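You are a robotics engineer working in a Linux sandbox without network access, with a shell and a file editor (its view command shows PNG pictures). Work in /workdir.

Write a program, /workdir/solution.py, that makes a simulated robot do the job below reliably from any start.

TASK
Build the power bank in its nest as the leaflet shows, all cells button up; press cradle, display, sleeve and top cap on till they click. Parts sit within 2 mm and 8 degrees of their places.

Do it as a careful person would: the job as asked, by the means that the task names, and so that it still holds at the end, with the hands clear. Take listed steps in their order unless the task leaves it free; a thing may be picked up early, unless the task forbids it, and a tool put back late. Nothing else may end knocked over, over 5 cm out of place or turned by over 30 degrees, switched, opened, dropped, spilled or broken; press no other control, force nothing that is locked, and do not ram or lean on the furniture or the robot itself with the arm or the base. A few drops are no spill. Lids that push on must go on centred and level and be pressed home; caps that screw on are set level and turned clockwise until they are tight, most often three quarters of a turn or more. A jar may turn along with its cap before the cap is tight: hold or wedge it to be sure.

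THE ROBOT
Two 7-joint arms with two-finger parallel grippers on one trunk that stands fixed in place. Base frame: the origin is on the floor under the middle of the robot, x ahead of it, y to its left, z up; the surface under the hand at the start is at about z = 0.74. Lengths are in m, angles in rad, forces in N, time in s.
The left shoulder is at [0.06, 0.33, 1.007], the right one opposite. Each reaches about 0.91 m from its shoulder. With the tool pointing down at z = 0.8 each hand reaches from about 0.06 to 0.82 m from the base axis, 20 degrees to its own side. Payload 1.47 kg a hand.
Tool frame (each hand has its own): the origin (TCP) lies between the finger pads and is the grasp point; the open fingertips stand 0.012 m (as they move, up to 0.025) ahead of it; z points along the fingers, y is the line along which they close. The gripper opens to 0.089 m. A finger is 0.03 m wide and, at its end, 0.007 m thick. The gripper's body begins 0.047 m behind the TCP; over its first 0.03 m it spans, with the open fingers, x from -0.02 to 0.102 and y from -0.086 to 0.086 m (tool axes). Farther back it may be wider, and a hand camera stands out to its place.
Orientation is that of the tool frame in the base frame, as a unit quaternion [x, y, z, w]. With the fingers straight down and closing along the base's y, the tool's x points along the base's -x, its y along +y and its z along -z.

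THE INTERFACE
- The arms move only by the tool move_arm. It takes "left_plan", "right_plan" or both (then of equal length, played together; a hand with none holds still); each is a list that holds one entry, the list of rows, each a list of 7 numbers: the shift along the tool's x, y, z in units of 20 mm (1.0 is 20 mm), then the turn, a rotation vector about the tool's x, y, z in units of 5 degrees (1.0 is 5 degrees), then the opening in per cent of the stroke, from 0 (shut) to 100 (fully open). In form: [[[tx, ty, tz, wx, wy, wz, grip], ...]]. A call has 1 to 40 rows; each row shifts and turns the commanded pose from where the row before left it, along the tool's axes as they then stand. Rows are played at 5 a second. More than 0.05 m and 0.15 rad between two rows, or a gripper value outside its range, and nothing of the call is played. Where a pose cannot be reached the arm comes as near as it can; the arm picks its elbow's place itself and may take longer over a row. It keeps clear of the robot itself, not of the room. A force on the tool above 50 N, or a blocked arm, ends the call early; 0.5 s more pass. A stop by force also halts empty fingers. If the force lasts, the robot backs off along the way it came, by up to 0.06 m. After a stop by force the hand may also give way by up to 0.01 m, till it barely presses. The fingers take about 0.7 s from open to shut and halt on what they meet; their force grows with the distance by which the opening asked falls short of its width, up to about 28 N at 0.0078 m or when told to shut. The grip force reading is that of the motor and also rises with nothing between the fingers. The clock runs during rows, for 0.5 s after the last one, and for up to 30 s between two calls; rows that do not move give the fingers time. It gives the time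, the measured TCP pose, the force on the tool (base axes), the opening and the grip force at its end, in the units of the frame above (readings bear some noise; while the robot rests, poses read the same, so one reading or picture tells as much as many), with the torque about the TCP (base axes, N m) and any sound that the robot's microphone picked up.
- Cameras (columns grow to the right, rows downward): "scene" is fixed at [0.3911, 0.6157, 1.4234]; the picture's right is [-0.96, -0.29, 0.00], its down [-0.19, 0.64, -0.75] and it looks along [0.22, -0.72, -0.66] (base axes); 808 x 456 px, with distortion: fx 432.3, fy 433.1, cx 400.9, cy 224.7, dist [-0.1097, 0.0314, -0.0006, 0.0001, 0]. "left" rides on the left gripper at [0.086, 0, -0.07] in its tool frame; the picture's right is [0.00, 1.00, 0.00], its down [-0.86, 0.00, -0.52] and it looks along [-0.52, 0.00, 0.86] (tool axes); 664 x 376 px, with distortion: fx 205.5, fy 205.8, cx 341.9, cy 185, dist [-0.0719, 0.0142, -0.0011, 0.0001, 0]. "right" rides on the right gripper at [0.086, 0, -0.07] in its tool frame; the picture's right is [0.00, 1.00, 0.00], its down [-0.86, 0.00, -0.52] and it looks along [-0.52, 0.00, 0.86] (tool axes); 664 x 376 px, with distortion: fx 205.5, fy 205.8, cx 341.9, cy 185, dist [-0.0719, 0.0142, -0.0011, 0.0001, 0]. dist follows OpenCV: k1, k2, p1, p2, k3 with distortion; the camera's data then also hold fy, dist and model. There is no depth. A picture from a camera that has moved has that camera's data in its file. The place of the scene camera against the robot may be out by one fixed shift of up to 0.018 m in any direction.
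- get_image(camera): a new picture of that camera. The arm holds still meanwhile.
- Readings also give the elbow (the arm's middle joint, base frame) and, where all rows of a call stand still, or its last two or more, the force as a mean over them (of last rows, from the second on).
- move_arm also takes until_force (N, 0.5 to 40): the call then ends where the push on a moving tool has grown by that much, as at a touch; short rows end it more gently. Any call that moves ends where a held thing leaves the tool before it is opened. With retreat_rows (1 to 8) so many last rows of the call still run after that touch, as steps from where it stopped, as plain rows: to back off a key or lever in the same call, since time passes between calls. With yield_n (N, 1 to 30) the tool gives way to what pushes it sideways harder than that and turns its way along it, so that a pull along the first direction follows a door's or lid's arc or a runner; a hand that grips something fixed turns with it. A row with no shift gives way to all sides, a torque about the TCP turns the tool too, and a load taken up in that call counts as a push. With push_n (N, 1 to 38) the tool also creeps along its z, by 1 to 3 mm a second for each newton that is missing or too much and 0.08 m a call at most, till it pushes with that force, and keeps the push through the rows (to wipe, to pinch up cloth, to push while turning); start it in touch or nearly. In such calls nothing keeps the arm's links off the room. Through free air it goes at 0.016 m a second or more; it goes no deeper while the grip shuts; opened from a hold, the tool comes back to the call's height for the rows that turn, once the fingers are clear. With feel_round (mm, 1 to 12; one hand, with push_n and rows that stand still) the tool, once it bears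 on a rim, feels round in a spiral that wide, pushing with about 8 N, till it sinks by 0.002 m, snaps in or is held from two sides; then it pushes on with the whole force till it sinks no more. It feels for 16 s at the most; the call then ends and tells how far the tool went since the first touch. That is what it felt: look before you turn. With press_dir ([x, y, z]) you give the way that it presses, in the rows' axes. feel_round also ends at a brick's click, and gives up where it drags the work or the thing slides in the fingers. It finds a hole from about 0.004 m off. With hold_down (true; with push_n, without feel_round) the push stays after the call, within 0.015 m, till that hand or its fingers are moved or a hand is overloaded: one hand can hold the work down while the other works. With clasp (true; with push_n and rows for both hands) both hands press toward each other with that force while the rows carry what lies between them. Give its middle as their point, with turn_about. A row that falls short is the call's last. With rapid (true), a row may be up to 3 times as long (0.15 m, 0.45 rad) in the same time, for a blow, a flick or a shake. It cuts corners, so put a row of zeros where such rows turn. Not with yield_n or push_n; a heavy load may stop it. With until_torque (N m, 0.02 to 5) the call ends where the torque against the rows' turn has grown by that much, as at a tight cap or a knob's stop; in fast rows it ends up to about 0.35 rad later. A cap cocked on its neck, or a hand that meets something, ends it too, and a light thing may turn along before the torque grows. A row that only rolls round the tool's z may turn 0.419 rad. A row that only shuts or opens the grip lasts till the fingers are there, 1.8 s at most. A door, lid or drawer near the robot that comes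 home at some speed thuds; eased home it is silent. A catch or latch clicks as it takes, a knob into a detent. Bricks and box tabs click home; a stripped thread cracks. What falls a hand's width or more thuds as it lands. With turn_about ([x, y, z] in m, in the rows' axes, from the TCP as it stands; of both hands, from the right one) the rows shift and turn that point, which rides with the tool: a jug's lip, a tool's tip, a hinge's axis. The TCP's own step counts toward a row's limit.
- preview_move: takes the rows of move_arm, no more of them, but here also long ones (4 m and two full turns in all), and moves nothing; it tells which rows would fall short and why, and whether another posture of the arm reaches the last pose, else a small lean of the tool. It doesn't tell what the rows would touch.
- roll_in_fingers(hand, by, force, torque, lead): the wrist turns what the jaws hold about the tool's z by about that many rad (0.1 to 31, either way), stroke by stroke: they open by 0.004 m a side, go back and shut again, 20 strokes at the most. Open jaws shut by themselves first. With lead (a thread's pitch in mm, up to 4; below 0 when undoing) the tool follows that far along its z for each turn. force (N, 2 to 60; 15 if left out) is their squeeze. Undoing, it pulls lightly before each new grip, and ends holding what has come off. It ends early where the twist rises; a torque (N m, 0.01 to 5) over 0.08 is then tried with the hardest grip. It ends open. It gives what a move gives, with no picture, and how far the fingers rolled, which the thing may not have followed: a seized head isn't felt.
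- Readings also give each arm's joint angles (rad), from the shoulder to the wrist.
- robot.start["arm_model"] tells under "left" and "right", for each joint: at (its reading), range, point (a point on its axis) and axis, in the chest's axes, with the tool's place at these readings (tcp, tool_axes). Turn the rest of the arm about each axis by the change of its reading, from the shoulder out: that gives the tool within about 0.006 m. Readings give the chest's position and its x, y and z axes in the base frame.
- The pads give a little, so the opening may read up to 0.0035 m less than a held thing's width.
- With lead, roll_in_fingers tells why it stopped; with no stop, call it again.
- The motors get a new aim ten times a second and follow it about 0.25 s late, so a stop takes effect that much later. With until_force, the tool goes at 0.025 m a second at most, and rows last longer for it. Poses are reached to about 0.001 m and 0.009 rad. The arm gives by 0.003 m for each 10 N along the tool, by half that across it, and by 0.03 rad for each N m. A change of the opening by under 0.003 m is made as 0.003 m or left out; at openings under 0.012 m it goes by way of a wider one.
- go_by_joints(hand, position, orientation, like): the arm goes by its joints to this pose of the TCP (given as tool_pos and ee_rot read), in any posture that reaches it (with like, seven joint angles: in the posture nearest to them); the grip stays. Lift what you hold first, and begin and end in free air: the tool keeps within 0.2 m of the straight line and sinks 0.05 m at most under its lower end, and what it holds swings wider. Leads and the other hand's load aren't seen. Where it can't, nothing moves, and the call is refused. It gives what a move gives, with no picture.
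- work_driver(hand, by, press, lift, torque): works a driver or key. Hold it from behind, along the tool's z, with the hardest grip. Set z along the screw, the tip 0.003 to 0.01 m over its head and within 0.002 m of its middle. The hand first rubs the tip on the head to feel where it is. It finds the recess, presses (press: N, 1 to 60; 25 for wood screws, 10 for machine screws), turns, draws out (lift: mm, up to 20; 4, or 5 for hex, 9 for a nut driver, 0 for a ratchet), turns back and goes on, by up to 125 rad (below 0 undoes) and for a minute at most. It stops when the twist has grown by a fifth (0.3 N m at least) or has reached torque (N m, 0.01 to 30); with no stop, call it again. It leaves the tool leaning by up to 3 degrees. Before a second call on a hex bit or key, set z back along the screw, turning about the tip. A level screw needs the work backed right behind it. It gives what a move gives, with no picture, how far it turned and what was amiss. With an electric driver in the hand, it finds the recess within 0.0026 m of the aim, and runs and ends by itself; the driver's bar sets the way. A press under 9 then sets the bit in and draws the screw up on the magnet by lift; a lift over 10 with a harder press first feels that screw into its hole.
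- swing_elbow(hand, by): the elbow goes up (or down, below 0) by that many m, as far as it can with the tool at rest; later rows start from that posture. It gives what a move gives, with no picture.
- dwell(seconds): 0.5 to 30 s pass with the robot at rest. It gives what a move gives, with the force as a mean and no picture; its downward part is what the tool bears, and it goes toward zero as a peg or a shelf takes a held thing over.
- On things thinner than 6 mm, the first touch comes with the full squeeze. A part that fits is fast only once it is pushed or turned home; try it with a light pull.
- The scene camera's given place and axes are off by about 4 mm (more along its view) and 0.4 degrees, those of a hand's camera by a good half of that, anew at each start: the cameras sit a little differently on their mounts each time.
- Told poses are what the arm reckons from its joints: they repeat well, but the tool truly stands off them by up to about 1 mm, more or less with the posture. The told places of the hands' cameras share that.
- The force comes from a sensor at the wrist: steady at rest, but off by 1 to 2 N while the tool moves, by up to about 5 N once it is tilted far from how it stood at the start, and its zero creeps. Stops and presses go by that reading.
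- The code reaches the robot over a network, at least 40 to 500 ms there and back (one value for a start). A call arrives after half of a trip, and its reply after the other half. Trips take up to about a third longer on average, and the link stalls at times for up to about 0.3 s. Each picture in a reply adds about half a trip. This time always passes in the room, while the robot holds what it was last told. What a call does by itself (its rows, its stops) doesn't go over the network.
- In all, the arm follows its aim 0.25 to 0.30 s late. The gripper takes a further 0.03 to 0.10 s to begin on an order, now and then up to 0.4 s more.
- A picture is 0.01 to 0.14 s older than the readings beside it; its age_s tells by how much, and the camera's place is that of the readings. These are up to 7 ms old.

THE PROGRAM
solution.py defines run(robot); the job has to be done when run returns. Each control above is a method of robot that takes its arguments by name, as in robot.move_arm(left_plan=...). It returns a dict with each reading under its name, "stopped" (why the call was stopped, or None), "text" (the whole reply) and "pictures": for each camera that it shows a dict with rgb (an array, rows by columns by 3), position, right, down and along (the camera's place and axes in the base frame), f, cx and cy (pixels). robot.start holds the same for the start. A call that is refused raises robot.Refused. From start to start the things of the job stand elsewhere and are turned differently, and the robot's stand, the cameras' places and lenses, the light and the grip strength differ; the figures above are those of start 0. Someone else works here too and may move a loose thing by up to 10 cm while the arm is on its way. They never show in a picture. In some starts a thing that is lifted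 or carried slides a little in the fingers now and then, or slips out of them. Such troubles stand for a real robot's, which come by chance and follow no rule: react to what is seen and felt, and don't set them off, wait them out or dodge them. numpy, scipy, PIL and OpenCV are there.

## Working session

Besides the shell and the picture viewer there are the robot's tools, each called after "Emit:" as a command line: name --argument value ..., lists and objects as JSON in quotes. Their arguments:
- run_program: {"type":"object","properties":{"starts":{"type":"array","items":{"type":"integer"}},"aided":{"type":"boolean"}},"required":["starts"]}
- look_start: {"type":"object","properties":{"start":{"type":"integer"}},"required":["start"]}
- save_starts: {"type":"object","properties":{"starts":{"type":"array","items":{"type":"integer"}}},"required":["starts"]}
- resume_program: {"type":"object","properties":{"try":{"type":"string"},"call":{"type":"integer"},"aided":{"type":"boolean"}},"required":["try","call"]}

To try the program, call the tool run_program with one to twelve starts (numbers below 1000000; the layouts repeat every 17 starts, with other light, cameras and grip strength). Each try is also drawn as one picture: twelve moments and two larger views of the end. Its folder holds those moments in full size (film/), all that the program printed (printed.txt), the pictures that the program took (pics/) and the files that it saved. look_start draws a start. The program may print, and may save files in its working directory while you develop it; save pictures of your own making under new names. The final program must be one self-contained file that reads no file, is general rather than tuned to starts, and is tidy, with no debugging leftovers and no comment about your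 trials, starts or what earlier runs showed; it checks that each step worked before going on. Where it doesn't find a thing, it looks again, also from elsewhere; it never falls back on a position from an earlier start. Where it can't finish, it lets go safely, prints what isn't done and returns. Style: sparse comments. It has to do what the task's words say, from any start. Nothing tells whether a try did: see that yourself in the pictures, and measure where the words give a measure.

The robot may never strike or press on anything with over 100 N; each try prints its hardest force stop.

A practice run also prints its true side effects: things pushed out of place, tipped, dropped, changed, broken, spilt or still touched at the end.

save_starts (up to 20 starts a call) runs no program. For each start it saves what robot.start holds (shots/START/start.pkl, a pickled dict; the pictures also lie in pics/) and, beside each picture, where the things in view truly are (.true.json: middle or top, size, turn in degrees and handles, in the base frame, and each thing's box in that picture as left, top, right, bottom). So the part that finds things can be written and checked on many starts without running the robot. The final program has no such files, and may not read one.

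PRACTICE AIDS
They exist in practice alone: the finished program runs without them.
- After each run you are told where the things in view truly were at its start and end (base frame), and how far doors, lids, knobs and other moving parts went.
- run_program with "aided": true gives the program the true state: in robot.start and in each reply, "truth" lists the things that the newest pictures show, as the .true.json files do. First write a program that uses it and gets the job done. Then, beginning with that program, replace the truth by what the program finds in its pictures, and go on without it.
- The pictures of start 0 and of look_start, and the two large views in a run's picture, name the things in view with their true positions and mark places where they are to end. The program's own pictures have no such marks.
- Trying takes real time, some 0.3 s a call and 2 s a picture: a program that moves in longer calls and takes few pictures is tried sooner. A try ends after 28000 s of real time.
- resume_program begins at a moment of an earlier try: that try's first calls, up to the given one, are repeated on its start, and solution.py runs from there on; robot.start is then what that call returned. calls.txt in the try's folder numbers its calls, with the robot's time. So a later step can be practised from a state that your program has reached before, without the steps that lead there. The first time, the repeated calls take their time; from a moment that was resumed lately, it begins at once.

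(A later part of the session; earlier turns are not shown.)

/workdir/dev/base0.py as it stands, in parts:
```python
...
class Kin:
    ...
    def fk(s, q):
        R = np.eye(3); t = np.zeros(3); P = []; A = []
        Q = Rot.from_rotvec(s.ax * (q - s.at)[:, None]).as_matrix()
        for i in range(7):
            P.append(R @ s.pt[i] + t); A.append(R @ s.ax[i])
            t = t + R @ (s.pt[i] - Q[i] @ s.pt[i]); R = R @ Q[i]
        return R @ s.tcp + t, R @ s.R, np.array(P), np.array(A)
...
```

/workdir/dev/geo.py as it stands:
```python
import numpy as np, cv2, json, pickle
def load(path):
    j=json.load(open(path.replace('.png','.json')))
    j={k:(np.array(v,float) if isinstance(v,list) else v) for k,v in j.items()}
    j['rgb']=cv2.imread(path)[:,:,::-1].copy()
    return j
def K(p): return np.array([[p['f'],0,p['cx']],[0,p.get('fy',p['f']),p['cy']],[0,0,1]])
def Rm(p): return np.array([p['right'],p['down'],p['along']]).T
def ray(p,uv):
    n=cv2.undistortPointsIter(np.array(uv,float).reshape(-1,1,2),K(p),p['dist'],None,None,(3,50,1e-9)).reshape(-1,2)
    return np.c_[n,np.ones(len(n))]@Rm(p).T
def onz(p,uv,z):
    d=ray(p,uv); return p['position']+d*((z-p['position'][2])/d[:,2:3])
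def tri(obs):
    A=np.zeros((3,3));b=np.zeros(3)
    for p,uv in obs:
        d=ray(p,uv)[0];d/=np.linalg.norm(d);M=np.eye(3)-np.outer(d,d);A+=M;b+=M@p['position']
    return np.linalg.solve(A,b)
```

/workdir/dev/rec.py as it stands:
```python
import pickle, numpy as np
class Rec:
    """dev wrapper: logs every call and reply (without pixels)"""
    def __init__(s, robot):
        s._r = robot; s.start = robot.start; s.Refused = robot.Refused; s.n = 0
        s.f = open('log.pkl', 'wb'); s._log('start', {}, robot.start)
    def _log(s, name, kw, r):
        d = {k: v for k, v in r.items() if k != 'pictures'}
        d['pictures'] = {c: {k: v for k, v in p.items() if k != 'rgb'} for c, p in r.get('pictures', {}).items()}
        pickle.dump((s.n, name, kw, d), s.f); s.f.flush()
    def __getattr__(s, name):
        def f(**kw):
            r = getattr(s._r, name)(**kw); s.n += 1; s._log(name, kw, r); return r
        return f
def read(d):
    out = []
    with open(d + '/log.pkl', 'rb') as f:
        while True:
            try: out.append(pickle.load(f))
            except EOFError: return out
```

```bash
cd /workdir/dev && cat > an1.py <<'EOF'
from base0 import *
from rec import read
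L=read('../runs/004_start2'); st=L[0][3]
K={h:Kin(st,h) for h in ('left','right')}
last=st
for n,name,kw,r in L:
    if 'left_tool_pos' in r: last=r
    if r['stopped']: print(n,r['text'][-700:])
    if name=='get_image':
        h=kw['camera']; p=r['pictures'][h]
        R=Rot.from_quat(last[h+'_ee_rot']).as_matrix(); t=np.array(last[h+'_tool_pos'])
        C=np.array([p['right'],p['down'],p['along']]).T
        q=np.array(last[h+'_joint angles']); qq=np.round(np.degrees(q)*10)
        x,X,_,_=K[h].fk(np.radians(qq/10))
        if n%2==0 or True: print(n,h,(C.T@(t-p['position'])*1e3).round(1),Rot.from_matrix(R.T@C).as_rotvec(degrees=True).round(2),Rot.from_matrix(X.T@C).as_rotvec(degrees=True).round(2),((x-t)*1e3).round(1),np.abs(np.degrees(q)*10-qq).max().round(2))
EOF
python3 an1.py; cd ../runs/004_start2/pics; python3 -c "
import cv2,numpy as np,glob
fs=sorted(glob.glob('*.png'))[-5:]
ims=[cv2.imread(f)[::-1,::-1] for f in fs]; ims.append(ims[0]*0)
cv2.imwrite('/tmp/a.png',np.vstack([np.hstack(ims[i*2:i*2+2]) for i in range(3)]))
"
```

```text
43 left [  0.5  37.7 104.5] [-24.42 -24.43  87.7 ] [-24.35 -24.36  87.62] [0.3 0.2 0.4] 0.25
46 left [  0.5  37.9 104.3] [-24.35 -24.32  87.65] [-24.33 -24.33  87.77] [0.6 0.5 0.5] 0.2
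49 left [ -0.   38.  104.6] [-24.33 -24.42  87.7 ] [-24.43 -24.35  87.69] [ 0.4  0.2 -0.1] 0.28
52 left [ -0.4  37.6 104.2] [-24.38 -24.5   87.65] [-24.43 -24.39  87.62] [-0.2  0.1 -0.2] 0.27
55 left [ -0.5  37.9 104.3] [-24.39 -24.46  87.56] [-24.41 -24.36  87.66] [-0.1  0.2 -0.4] 0.26
58 left [ -0.4  37.7 104. ] [-24.45 -24.29  87.64] [-24.37 -24.46  87.61] [-0.3 -0.1 -0.6] 0.26
61 left [ -0.9  37.5 103.9] [-24.38 -24.45  87.55] [-24.43 -24.4   87.66] [ 0.3  0.7 -0.3] 0.22
64 left [ -0.6  36.9 103.6] [-24.4  -24.43  87.65] [-24.42 -24.43  87.73] [ 0.2  1.2 -0.8] 0.26
67 left [ -0.7  37.  103.9] [-24.39 -24.45  87.63] [-24.42 -24.41  87.64] [-0.1  0.1 -0.2] 0.27
70 left [ -0.   36.7 103.7] [-24.48 -24.51  87.59] [-24.43 -24.42  87.62] [ 0.   0.2 -0.4] 0.24
73 left [  0.8  36.8 103.4] [-24.4  -24.4   87.64] [-24.49 -24.39  87.6 ] [-0.5  0.3 -0.8] 0.27
76 left [  0.6  36.3 103.8] [-24.33 -24.36  87.65] [-24.34 -24.46  87.57] [ 0.2 -0.2  0.1] 0.28
79 left [  0.6  36.9 103.7] [-24.35 -24.41  87.56] [-24.46 -24.44  87.62] [-0.2  0.4 -0.6] 0.27
84 right [ -0.1  37.9 105. ] [-24.45 -24.36  87.67] [-24.41 -24.39  87.7 ] [-0.5  0.7 -0.5] 0.26
87 right [ -0.3  37.7 105.1] [-24.29 -24.35  87.56] [-24.32 -24.38  87.56] [ 0.7  0.3 -0.2] 0.28
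90 right [  0.4  37.5 104.9] [-24.3  -24.4   87.68] [-24.43 -24.3   87.62] [ 0.2 -0.2 -1. ] 0.25
93 right [  1.   37.  104.8] [-24.39 -24.47  87.69] [-24.28 -24.49  87.64] [ 0.7 -0.2  0.2] 0.2
96 right [  0.8  36.8 104.6] [-24.4  -24.45  87.7 ] [-24.35 -24.51  87.69] [0.1 0.5 0.3] 0.26
99 right [  0.8  37.2 104.7] [-24.31 -24.47  87.67] [-24.39 -24.47  87.63] [0.2 0.9 0.2] 0.17
102 right [  0.5  36.6 104.5] [-24.36 -24.39  87.6 ] [-24.43 -24.45  87.67] [-0.3  1.2 -0.1] 0.2
105 right [  0.3  36.1 104.3] [-24.45 -24.5   87.61] [-24.39 -24.49  87.73] [-0.2  0.4 -0. ] 0.25
108 right [  0.1  36.2 104. ] [-24.39 -24.43  87.61] [-24.43 -24.48  87.66] [-0.1  0.7  0.1] 0.19
111 right [ -0.6  36.5 104.5] [-24.52 -24.37  87.57] [-24.45 -24.36  87.66] [0.2 0.4 0.4] 0.26
114 right [ -0.8  36.8 104.4] [-24.45 -24.42  87.64] [-24.43 -24.47  87.73] [-0.3  0.4 -0.2] 0.25
117 right [ -0.7  36.6 104.7] [-24.29 -24.35  87.65] [-24.38 -24.39  87.7 ] [-0.1  0.4  0.3] 0.28
120 right [ -0.7  36.8 104.8] [-24.45 -24.47  87.6 ] [-24.45 -24.42  87.59] [ 0.4 -0.1 -0.7] 0.28
122 _tool_pos: [0.3587, -0.2922, 1.0011]
right_ee_rot: [0.778, 0.628, -0.004, 0.001]
right_contact_force: [0.4, -0.5, -0.5]
right_ft_torque: [0.06, 0.05, 0.0]
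right_opening: 0.0888
right_grip_force: 0.0
right_joint angles: [1.22, -0.949, -0.775, 2.436, -0.609, 1.511, -0.609]
right_elbow: [0.02, -0.546, 1.2081]
right joints allow a turn about the tool's z of: [5.76, -3.316]
the right forearm leant on something, up to 91 N
chest position: [0.0001, 0.0007, 1.0069]
chest axes: [[1.0, 0.0, -0.0002], [0.0, 1.0, -0.0007], [0.0002, 0.0007, 1.0]]
hardest press of base, trunk or arm so far: 87 N
stops so far: 1
stopped in row 14 (right hand): the arm was blocked; the commanded pose is now the measured one
131 left [  0.3  37.6 103.6] [-24.25 -24.47  87.57] [-24.25 -24.53  87.64] [0.8 0.6 0.1] 0.21
134 left [  0.3  37.6 103.6] [-24.25 -24.47  87.58] [-24.25 -24.53  87.64] [0.8 0.6 0.1] 0.21
137 left [  0.3  37.6 103.6] [-24.25 -24.47  87.58] [-24.25 -24.53  87.64] [0.8 0.6 0.1] 0.21
140 left [  0.3  37.6 103.6] [-24.25 -24.47  87.58] [-24.25 -24.53  87.64] [0.8 0.6 0.1] 0.21
143 left [  0.3  37.6 103.6] [-24.24 -24.47  87.58] [-24.32 -24.48  87.59] [ 0.5 -0.1  0.1] 0.21
```

View /tmp/a.png

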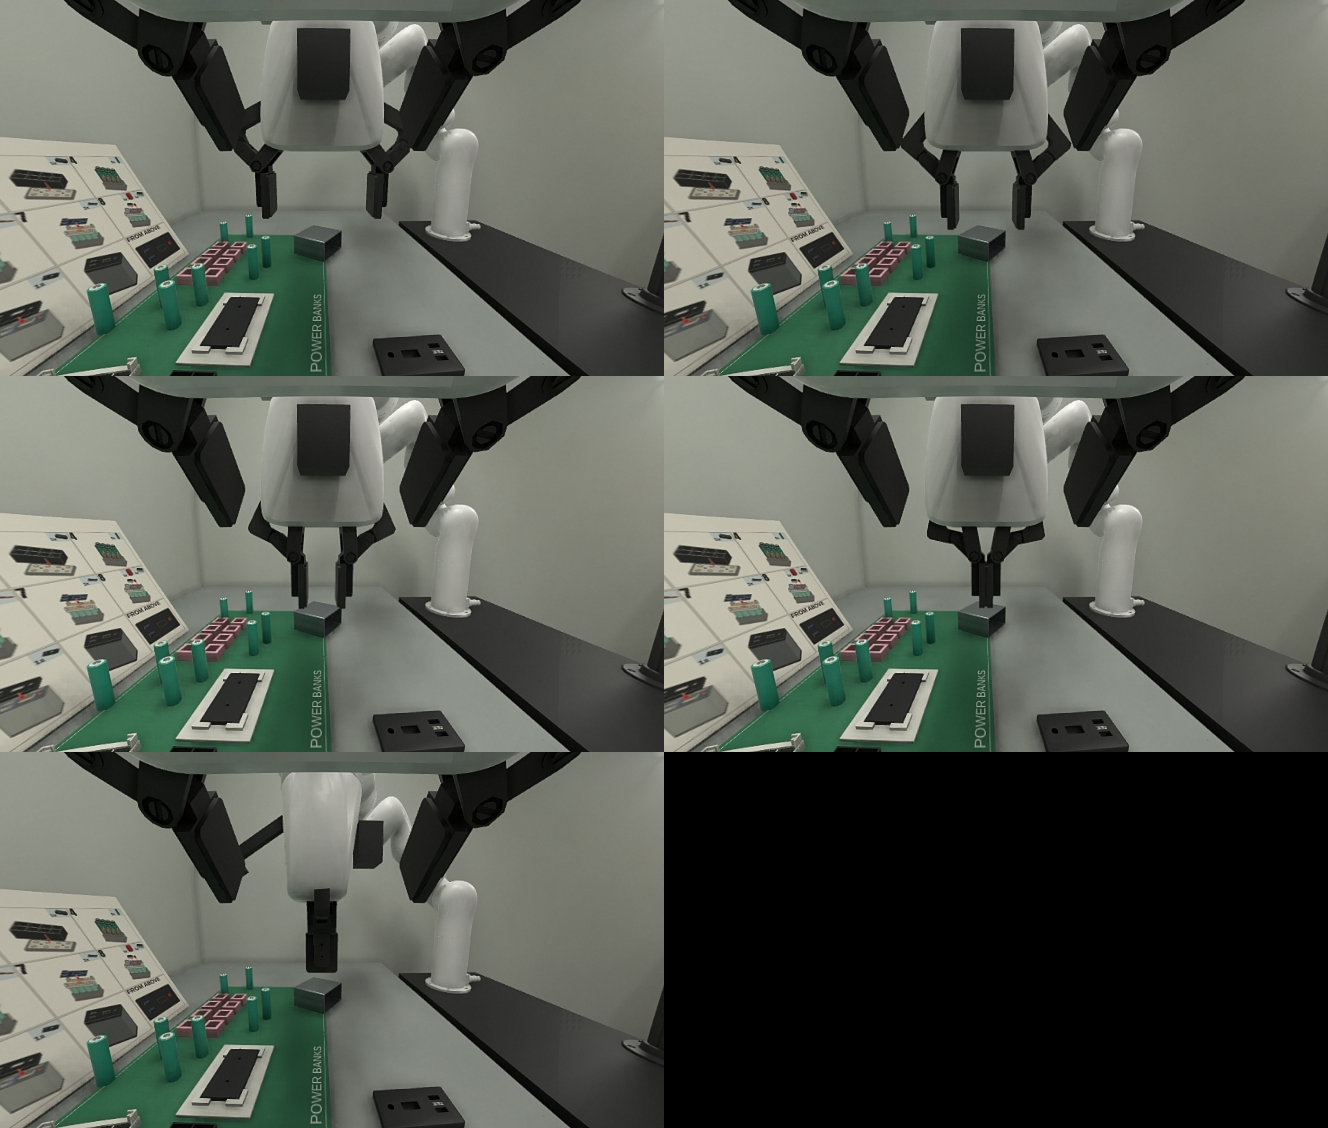

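```bash
mkdir -p /workdir/src && cd /workdir && cat > src/a_core.py <<'EOF'
"""Builds the power bank in its nest: plate, cradle, cells, spacer, bars, board, display, button, sleeve, cap."""
import itertools

import cv2
import numpy as np
from scipy.spatial.transform import Rotation

MM = 1e-3
UP = np.array([0.0, 0.0, 1.0])
STROKE = 0.0888


class Trouble(Exception):
    """A step did not work out."""


# ---------------------------------------------------------------- geometry

def unit(v):
    return np.asarray(v, float) / np.linalg.norm(v)


def norm(v):
    return float(np.linalg.norm(v))


def pose(p=(0, 0, 0), R=None):
    T = np.eye(4)
    T[:3, 3] = p
    if R is not None:
        T[:3, :3] = R
    return T


def shift(x=0.0, y=0.0, z=0.0):
    return pose((x, y, z))


def spin(axis, degrees):
    return pose(R=Rotation.from_euler(axis, degrees, degrees=True).as_matrix())


def twist(v):
    return pose(v[:3], Rotation.from_rotvec(v[3:]).as_matrix())


def inv(T):
    return pose(-T[:3, :3].T @ T[:3, 3], T[:3, :3].T)


def apply(T, points):
    return np.asarray(points, float) @ T[:3, :3].T + T[:3, 3]


def rotvec(T):
    return Rotation.from_matrix(T[:3, :3]).as_rotvec()


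def yaw_of(T):
    return np.degrees(np.arctan2(T[1, 0], T[0, 0]))


def tilt_of(T):
    return np.degrees(np.arccos(np.clip(T[2, 2], -1, 1)))


def wrap(degrees, period=360.0):
    return (degrees + period / 2) % period - period / 2


def downward(p, yaw=0.0, pitch=0.0):
    """Tool pose with the fingers down; pitch swings them away from the camera's side."""
    return pose(p) @ spin('z', yaw) @ spin('y', 180 - pitch)


def tip_ahead(opening):
    """How far the fingertips stand ahead of the TCP."""
    return np.sqrt(0.055 ** 2 - (0.0355 - (STROKE - opening) / 2) ** 2) - 0.030
EOF
cat > dev/arm0.py <<'EOF'
import sys; sys.path.insert(0, '/workdir/dev')
from rec import Rec
from base0 import Kin
np.set_printoptions(precision=4, suppress=True, linewidth=200)
CAM = np.array([0.086, 0, -0.07])
class Arm:
    def __init__(s, robot, h):
        s.r, s.h = robot, h; s.k = Kin(robot.start, h); s.take(robot.start); s.cmd = s.T.copy(); s.g = STROKE
    def take(s, r):
        h = s.h; s.last = r
        s.T = pose(r[h + '_tool_pos'], Rotation.from_quat(r[h + '_ee_rot']).as_matrix()); s.q = np.array(r[h + '_joint angles'])
        s.f = np.array(r[h + '_contact_force']); s.w = r[h + '_opening']
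        extra = [l for l in r['text'].split('\n') if not l.startswith(('t:', 'left_', 'right_', 'chest', 'stops so'))]
        if extra: print('   >>', getattr(s.r, 'n', 0), extra)
        if r['stopped']: s.cmd = s.T.copy()
    def ik(s, T):
        best = None
        for q7 in (-2, 0, 2):
            q, e = s.k.ik(T[:3, 3], T[:3, :3], [0.3, 0.2, 0, 1.9, 0, 1.1, q7]); q[6] = wrap(q[6], 2 * np.pi)
            if best is None or e < best[1] - 1e-4: best = q, e
        return best
    def joints(s, T):
        q, e = s.ik(T)
        s.take(s.r.go_by_joints(hand=s.h, position=T[:3, 3].tolist(), orientation=Rotation.from_matrix(T[:3, :3]).as_quat().tolist(), like=q.tolist())); s.cmd = T.copy()
    def move(s, T=None, g=None, step=0.04, rest=0, **kw):
        if g is not None: s.g = g
        T = s.cmd if T is None else T; T0 = s.cmd; G = min(100, s.g / STROKE * 100)
        rv = rotvec(inv(T0) @ T); d = T[:3, 3] - T0[:3, 3]
        n = max(1, int(np.ceil(max(norm(d) / step, norm(rv) / 0.12))))
        rows = [[*((T0[:3, :3] @ Rotation.from_rotvec(rv * i / n).as_matrix()).T @ d / n / 0.02).tolist(), *(rv / n / np.radians(5)).tolist(), G] for i in range(n)] + [[0] * 6 + [G]] * rest
        s.cmd = T.copy()
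        for i in range(0, len(rows), 40):
            s.take(s.r.move_arm(**{s.h + '_plan': [rows[i:i + 40]]}, **kw))
            if s.last['stopped']: break
    def snap(s):
        s.take(s.r.dwell(seconds=0.5)); return s.r.get_image(camera=s.h)
EOF
cd dev; python3 -c "
from geo import *
p=load('../runs/003_start2/pics/043_right.png'); c=onz(p,[[269,55],[328,53],[333,163],[280,165]],0.752); print(c,c.mean(0))
p=load('../runs/003_start2/pics/046_right.png'); c=onz(p,[[281,2],[405,83],[336,189],[226,126]],0.792); print(c,c.mean(0),np.linalg.norm(c-np.roll(c,1,0),axis=1))
"
```

```text
[[0.29769573 0.04165884 0.752     ]
 [0.29723286 0.08861191 0.752     ]
 [0.38483168 0.09125545 0.752     ]
 [0.38630359 0.04394813 0.752     ]] [0.34151597 0.06636858 0.752     ]
[[ 0.3974885  -0.23326602  0.792     ]
 [ 0.44253849 -0.15851518  0.792     ]
 [ 0.51137218 -0.20245339  0.792     ]
 [ 0.46749452 -0.27503517  0.792     ]] [ 0.45472342 -0.21731744  0.792     ] [0.08151996 0.08727651 0.08166177 0.0848137 ]
```

```bash
cd /workdir && cat src/a_core.py dev/arm0.py > solution.py; cat >> solution.py <<'EOF'
def run(robot):
    robot = Rec(robot)
    L, R = Arm(robot, 'left'), Arm(robot, 'right')
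    R.joints(downward([0.42, -0.25, 1.03], -90))
    cam = np.array([0.45, -0.12, 0.98])
    TR = downward([0, 0, 0], 90, 59); TR[:3, 3] = cam - TR[:3, :3] @ CAM
    L.joints(downward([0.45, 0.25, 0.95], 90))
    R.joints(TR); print(R.q)
    parts = [('plate', 0.495, 0.145, 0.751, 90, 0.038), ('cradle', 0.57, 0.145, 0.764, 90, 0.042), ('spacer', 0.682, 0.112, 0.749, 189, 0.042),
             ('bar', 0.485, 0.27, 0.7565, 90, 0.003), ('board', 0.6, 0.27, 0.752, 90, 0.037), ('display', 0.555, 0.347, 0.751, 124, 0.014), ('button', 0.7, 0.188, 0.751, 90, 0.009), ('cap', 0.3415, 0.0664, 0.7455, 181.6, 0.047)]
    for name, x, y, z, yaw, w in parts:
        G = downward([x, y, z + tip_ahead(w)], yaw)
        L.joints(shift(z=0.12) @ G)
        L.move(shift(z=0.025) @ G, g=w + 0.02); L.snap()
        L.move(G, until_force=5); L.snap()
        L.move(g=0); print(name, 'w', L.w, L.f, L.last['left_grip_force'])
        L.move(shift(z=0.15) @ G); L.snap()
        for dy, pitch, dist in ((0, 90, 0.055), (35, 90, 0.065), (0, 55, 0.055)):
            d = dist if w > 0.02 else 0.045
            T = downward(cam + [0, d, -0.015 if pitch == 90 else -0.02], -90 + dy, pitch) @ shift(z=-0.025 - (0.018 if name == 'cradle' else 0.005))
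            if pitch != 90: T = downward(cam + [0, d, -0.015], -90, 115) @ shift(z=-0.025 - (0.018 if name == 'cradle' else 0.005))
            if dy == 0 and pitch == 90: T0 = shift(y=0.12) @ T; L.joints(T0)
            L.move(T); R.snap()
        L.move(T0)
        L.joints(shift(z=0.12) @ G); L.move(shift(z=0.01) @ G); L.move(G, until_force=4); L.move(g=w + 0.02); L.move(shift(z=0.12) @ G)
EOF
cat > dev/last.sh <<'EOF'
d=$(ls -d /workdir/runs/* | tail -${1:-1} | head -1); echo $d
EOF
```

```text
(no output)
```

Emit:
run_program --starts '[2]'

```text
start 2: the program ran to its end; ended at 349 s after 219 calls; force stops 0; side effects: none; picture: runs/005_start2/film.png
truly, at the start (base frame, m): contact plate middle [0.495, 0.145, 0.755], turned -90.0 degrees; lithium cell middle [0.692, -0.018, 0.778], turned 59.0 degrees; lithium cell middle [0.638, -0.025, 0.778], turned -165.0 degrees; lithium cell middle [0.739, 0.033, 0.778], turned 79.0 degrees; lithium cell middle [0.655, -0.304, 0.778], turned 73.0 degrees; lithium cell middle [0.652, 0.022, 0.778], turned -6.0 degrees; lithium cell middle [0.578, -0.098, 0.778], turned -131.0 degrees; lithium cell middle [0.564, -0.142, 0.778], turned -80.0 degrees; lithium cell middle [0.698, -0.239, 0.778], turned -132.0 degrees; cell spacer middle [0.682, 0.112, 0.756], turned -171.0 degrees; contact bar middle [0.485, 0.27, 0.758], turned -90.0 degrees; contact bar middle [0.53, 0.27, 0.758], turned -90.0 degrees; charging board middle [0.6, 0.27, 0.76], turned -90.0 degrees; power button cap middle [0.7, 0.188, 0.751], turned -147.0 degrees; cell cradle middle [0.57, 0.145, 0.76], turned -90.0 degrees; charge display middle [0.555, 0.347, 0.751], turned -56.0 degrees
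truly, at the end (base frame, m): contact plate middle [0.495, 0.145, 0.755], turned -90.0 degrees; lithium cell middle [0.692, -0.018, 0.778], turned 59.0 degrees; lithium cell middle [0.638, -0.025, 0.778], turned -165.0 degrees; lithium cell middle [0.739, 0.033, 0.778], turned 79.0 degrees; lithium cell middle [0.655, -0.304, 0.778], turned 73.0 degrees; lithium cell middle [0.652, 0.022, 0.778], turned -6.0 degrees; lithium cell middle [0.578, -0.098, 0.778], turned -131.0 degrees; lithium cell middle [0.564, -0.142, 0.778], turned -80.0 degrees; lithium cell middle [0.698, -0.239, 0.778], turned -132.0 degrees; cell spacer middle [0.681, 0.112, 0.756], turned -171.0 degrees; contact bar middle [0.486, 0.27, 0.758], turned -90.0 degrees; contact bar middle [0.53, 0.27, 0.758], turned -90.0 degrees; charging board middle [0.6, 0.27, 0.76], turned -90.0 degrees; power button cap middle [0.7, 0.189, 0.751], turned -147.0 degrees; cell cradle middle [0.57, 0.141, 0.76], turned -90.0 degrees; charge display middle [0.555, 0.348, 0.751], turned -56.0 degrees
: [3.491, -2.443]"]
   >> 154 ["left joints allow a turn about the tool's z of: [3.142, -2.793]"]
   >> 157 ["left joints allow a turn about the tool's z of: [3.316, -2.793]"]
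   >> 160 ["left joints allow a turn about the tool's z of: [3.491, -2.443]"]
   >> 162 ["left joints allow a turn about the tool's z of: [2.793, -4.712]"]
   >> 163 ["left joints allow a turn about the tool's z of: [2.793, -4.712]"]
   >> 164 ["left joints allow a turn about the tool's z of: [2.793, -4.712]"]
   >> 165 ["left joints allow a turn about the tool's z of: [2.094, -4.189]"]
   >> 167 ["left joints allow a turn about the tool's z of: [1.92, -4.887]"]
   >> 170 ["left joints allow a turn about the tool's z of: [1.92, -4.887]"]
   >> 173 ["left joints allow a turn about the tool's z of: [1.92, -4.887]"]
button w 0.0087 [-0.3 -0.1 -0.4] 28.3
   >> 174 ["left joints allow a turn about the tool's z of: [1.92, -4.712]"]
   >> 178 ["left joints allow a turn about the tool's z of: [3.491, -2.443]"]
   >> 181 ["left joints allow a turn about the tool's z of: [3.142, -2.793]"]
   >> 184 ["left joints allow a turn about the tool's z of: [3.316, -2.793]"]
   >> 187 ["left joints allow a turn about the tool's z of: [3.491, -2.443]"]
   >> 189 ["left joints allow a turn about the tool's z of: [1.92, -4.887]"]
   >> 190 ["left joints allow a turn about the tool's z of: [1.92, -4.887]"]
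   >> 191 ["left joints allow a turn about the tool's z of: [1.92, -4.887]"]
   >> 192 ["left joints allow a turn about the tool's z of: [1.92, -4.712]"]
   >> 194 ["left joints allow a turn about the tool's z of: [3.84, -2.269]"]
   >> 197 ["left joints allow a turn about the tool's z of: [4.014, -2.269]"]
   >> 200 ["left joints allow a turn about the tool's z of: [4.014, -2.269]"]
cap w 0.0467 [-0.6 -0.2 -0.5] 27.9
   >> 201 ["left joints allow a turn about the tool's z of: [4.014, -2.269]"]
   >> 205 ["left joints allow a turn about the tool's z of: [3.491, -2.443]"]
   >> 208 ["left joints allow a turn about the tool's z of: [3.142, -2.793]"]
   >> 211 ["left joints allow a turn about the tool's z of: [3.316, -2.793]"]
   >> 214 ["left joints allow a turn about the tool's z of: [3.491, -2.443]"]
   >> 216 ["left joints allow a turn about the tool's z of: [3.84, -2.269]"]
   >> 217 ["left joints allow a turn about the tool's z of: [4.014, -2.269]"]
   >> 218 ["left joints allow a turn about the tool's z of: [4.014, -2.269]"]
   >> 219 ["left joints allow a turn about the tool's z of: [3.84, -2.269]"]
```

```bash
cd /workdir; sed -i "s/'chest', 'stops so'/'chest', 'stops so', 'left joints', 'right joints'/" dev/arm0.py; d=$(sh dev/last.sh); grep -v "joints allow" $d/printed.txt; grep -E "touch|stopp|sound" $d/printed.txt | cut -c1-300; cd $d/pics; ls *png | tr '\n' ' '; python3 -c "
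import cv2,numpy as np,glob
fs=sorted(glob.glob('*right.png'))[1:]
ims=[cv2.imread(f)[::-1,::-1][20:376,70:580] for f in fs]
cv2.imwrite('/tmp/a.png',np.vstack([np.hstack(ims[i*3:i*3+3]) for i in range(4)]))
cv2.imwrite('/tmp/b.png',np.vstack([np.hstack(ims[i*3:i*3+3]) for i in range(4,8)]))
"
```

```text
[ 0.332 -0.12   0.021  2.3    1.269  1.005  1.148]
plate w 0.0384 [ 0.  -0.2  0.4] 28.0
cradle w 0.0423 [ 0.1 -0.1  0.1] 27.8
spacer w 0.0423 [-0.1 -0.2  0.1] 27.9
bar w 0.0021 [0. 0. 0.] 24.3
board w 0.0368 [-0.1 -0.1 -0.1] 27.4
display w 0.014 [-0.5 -0.4 -0.2] 27.8
button w 0.0087 [-0.3 -0.1 -0.4] 28.3
cap w 0.0467 [-0.6 -0.2 -0.5] 27.9
   >> 55 ["left joints allow a turn about the tool's z of: [2.443, -4.887]", "stopped in row 1 (left hand): the force on the tool changed by as much as was asked; the commanded pose now lies on the row's line, as far along as the tool got"]
000_left.png 000_right.png 000_scene.png 008_left.png 012_left.png 017_left.png 022_right.png 026_right.png 030_right.png 042_left.png 046_left.png 051_left.png 056_right.png 060_right.png 064_right.png 077_left.png 080_left.png 085_left.png 090_right.png 094_right.png 097_right.png 110_left.png 113_left.png 118_left.png 123_right.png 126_right.png 130_right.png 141_left.png 145_left.png 149_left.png 154_right.png 157_right.png 161_right.png 172_left.png 175_left.png 180_left.png 184_right.png 188_right.png 191_right.png 202_left.png 205_left.png 210_left.png 214_right.png 217_right.png 221_right.png 232_left.png 235_left.png 239_left.png 244_right.png 247_right.png 250_right.png 
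```

View /tmp/a.png

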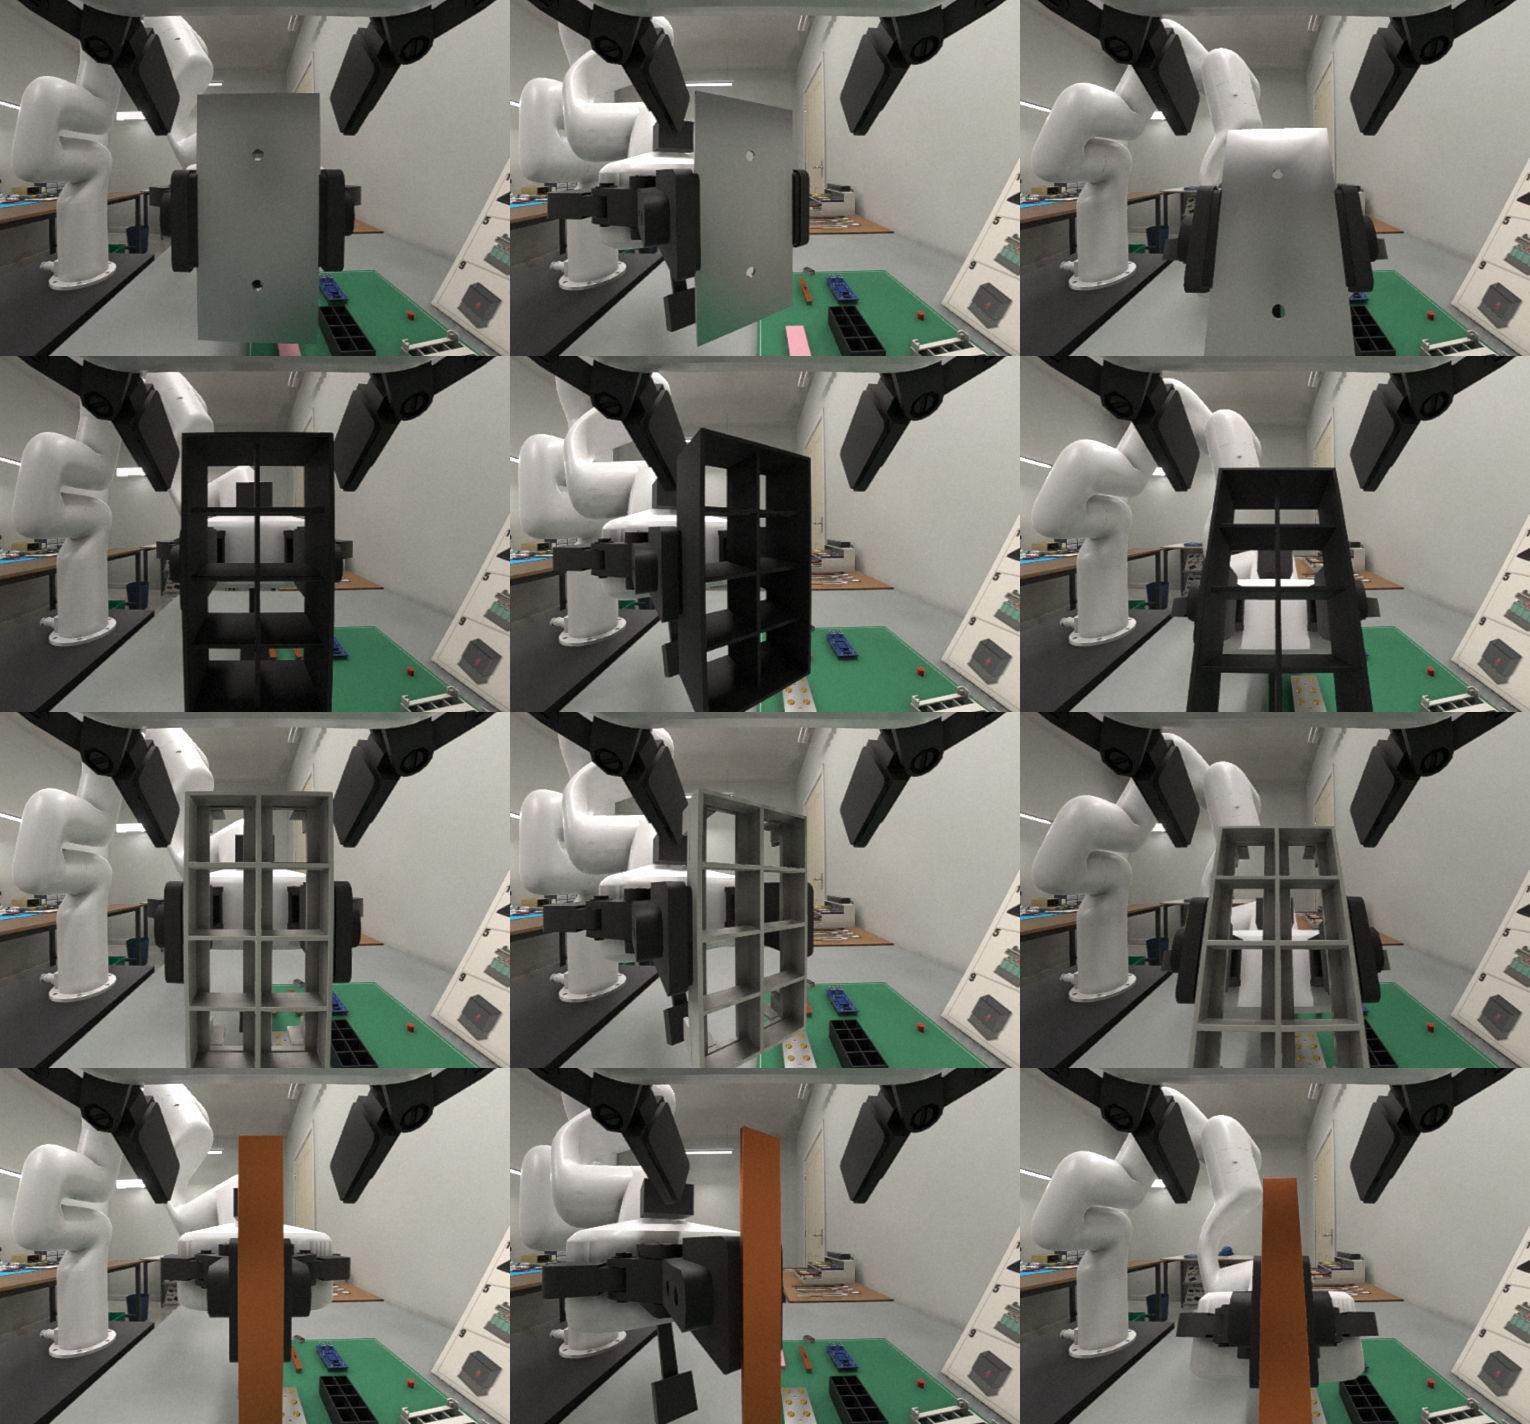

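View /tmp/b.png

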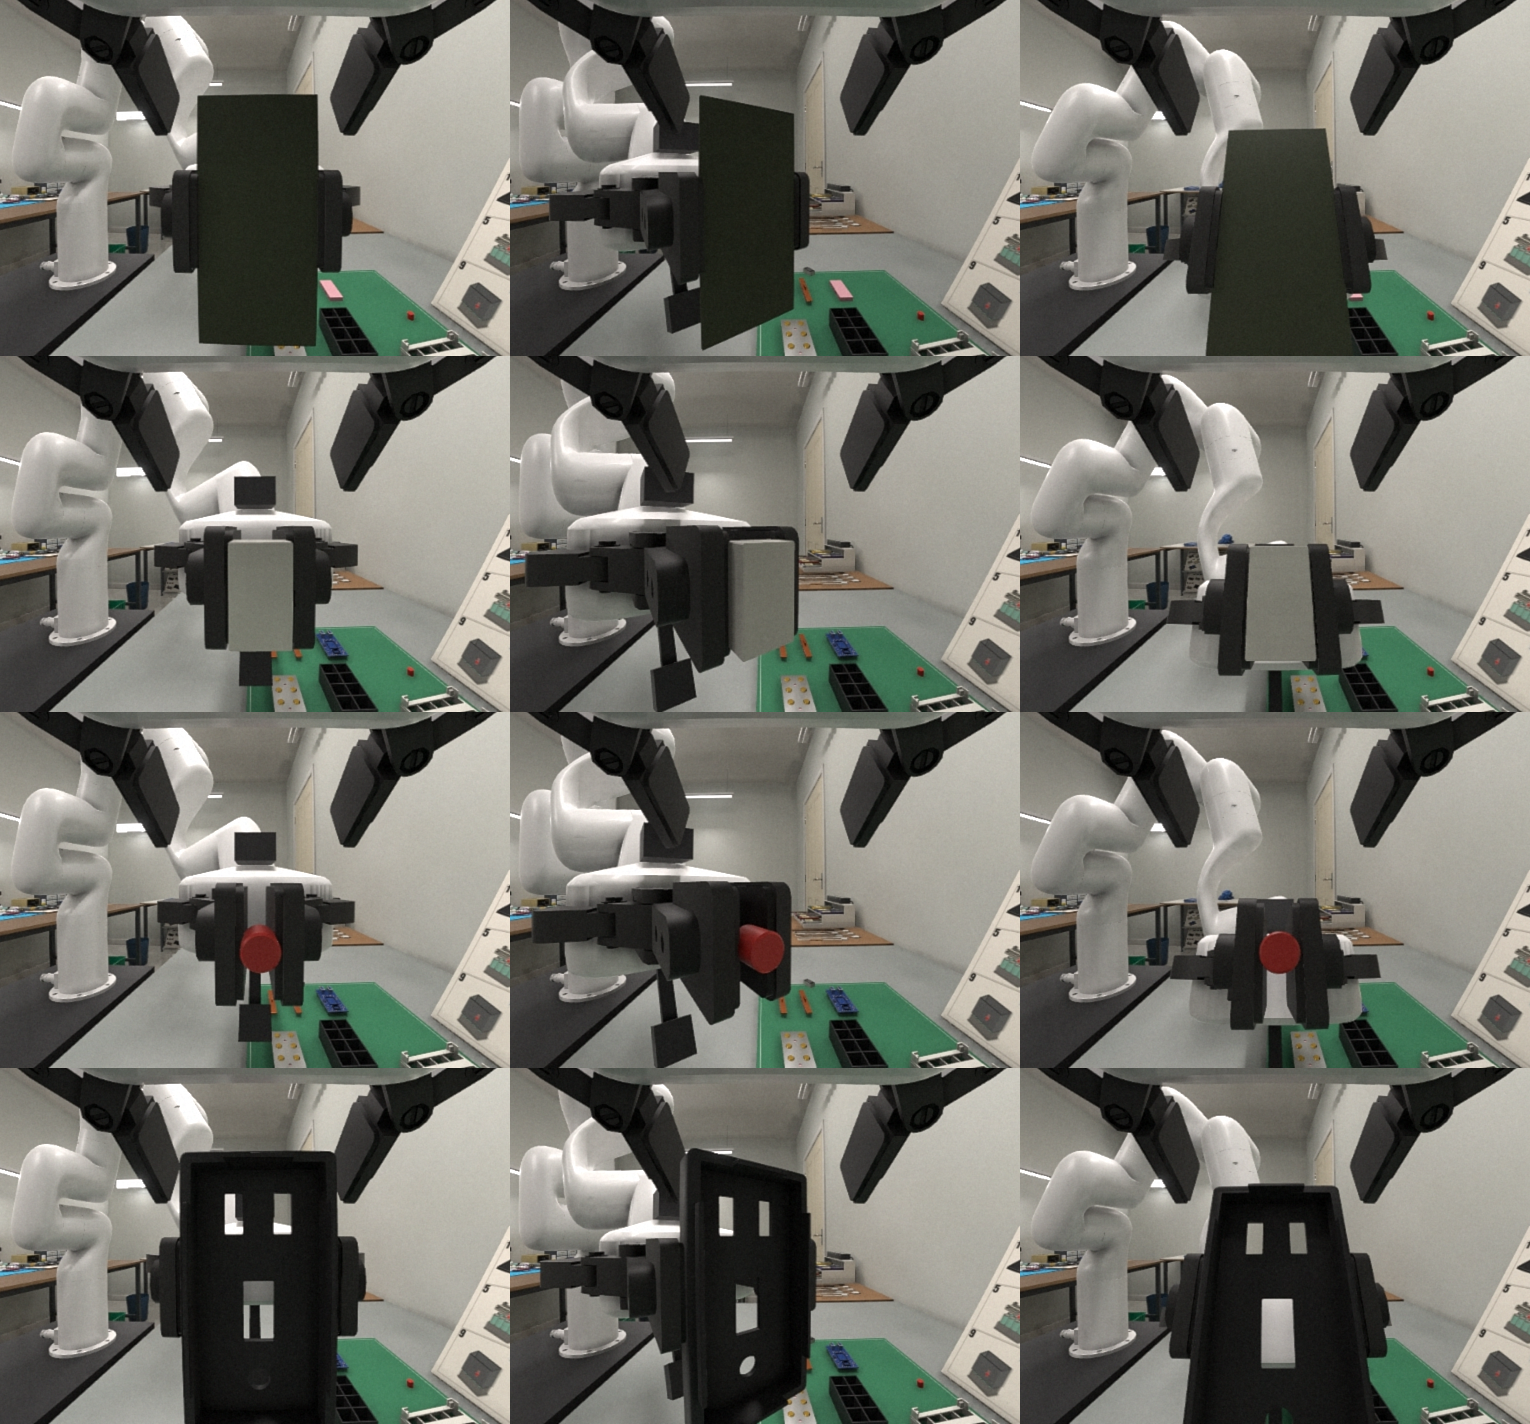

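```bash
cd /workdir/runs/005_start2/pics; python3 -c "
import cv2,numpy as np,glob
fs=sorted(glob.glob('*left.png'))[1:]
def g(im): return (255*(im/255.)**0.7).astype(np.uint8)
ims=[g(cv2.resize(cv2.imread(f)[125:305,267:417],None,fx=2.66,fy=2.66,interpolation=cv2.INTER_CUBIC)) for f in fs]
cv2.imwrite('/tmp/a.png',np.vstack([np.hstack([ims[3*i+1] for i in range(k*4,k*4+4)]) for k in range(2)]))
cv2.imwrite('/tmp/b.png',np.vstack([np.hstack([ims[3*i+2] for i in range(k*4,k*4+4)]) for k in range(2)]))
"
```

```text
(no output)
```

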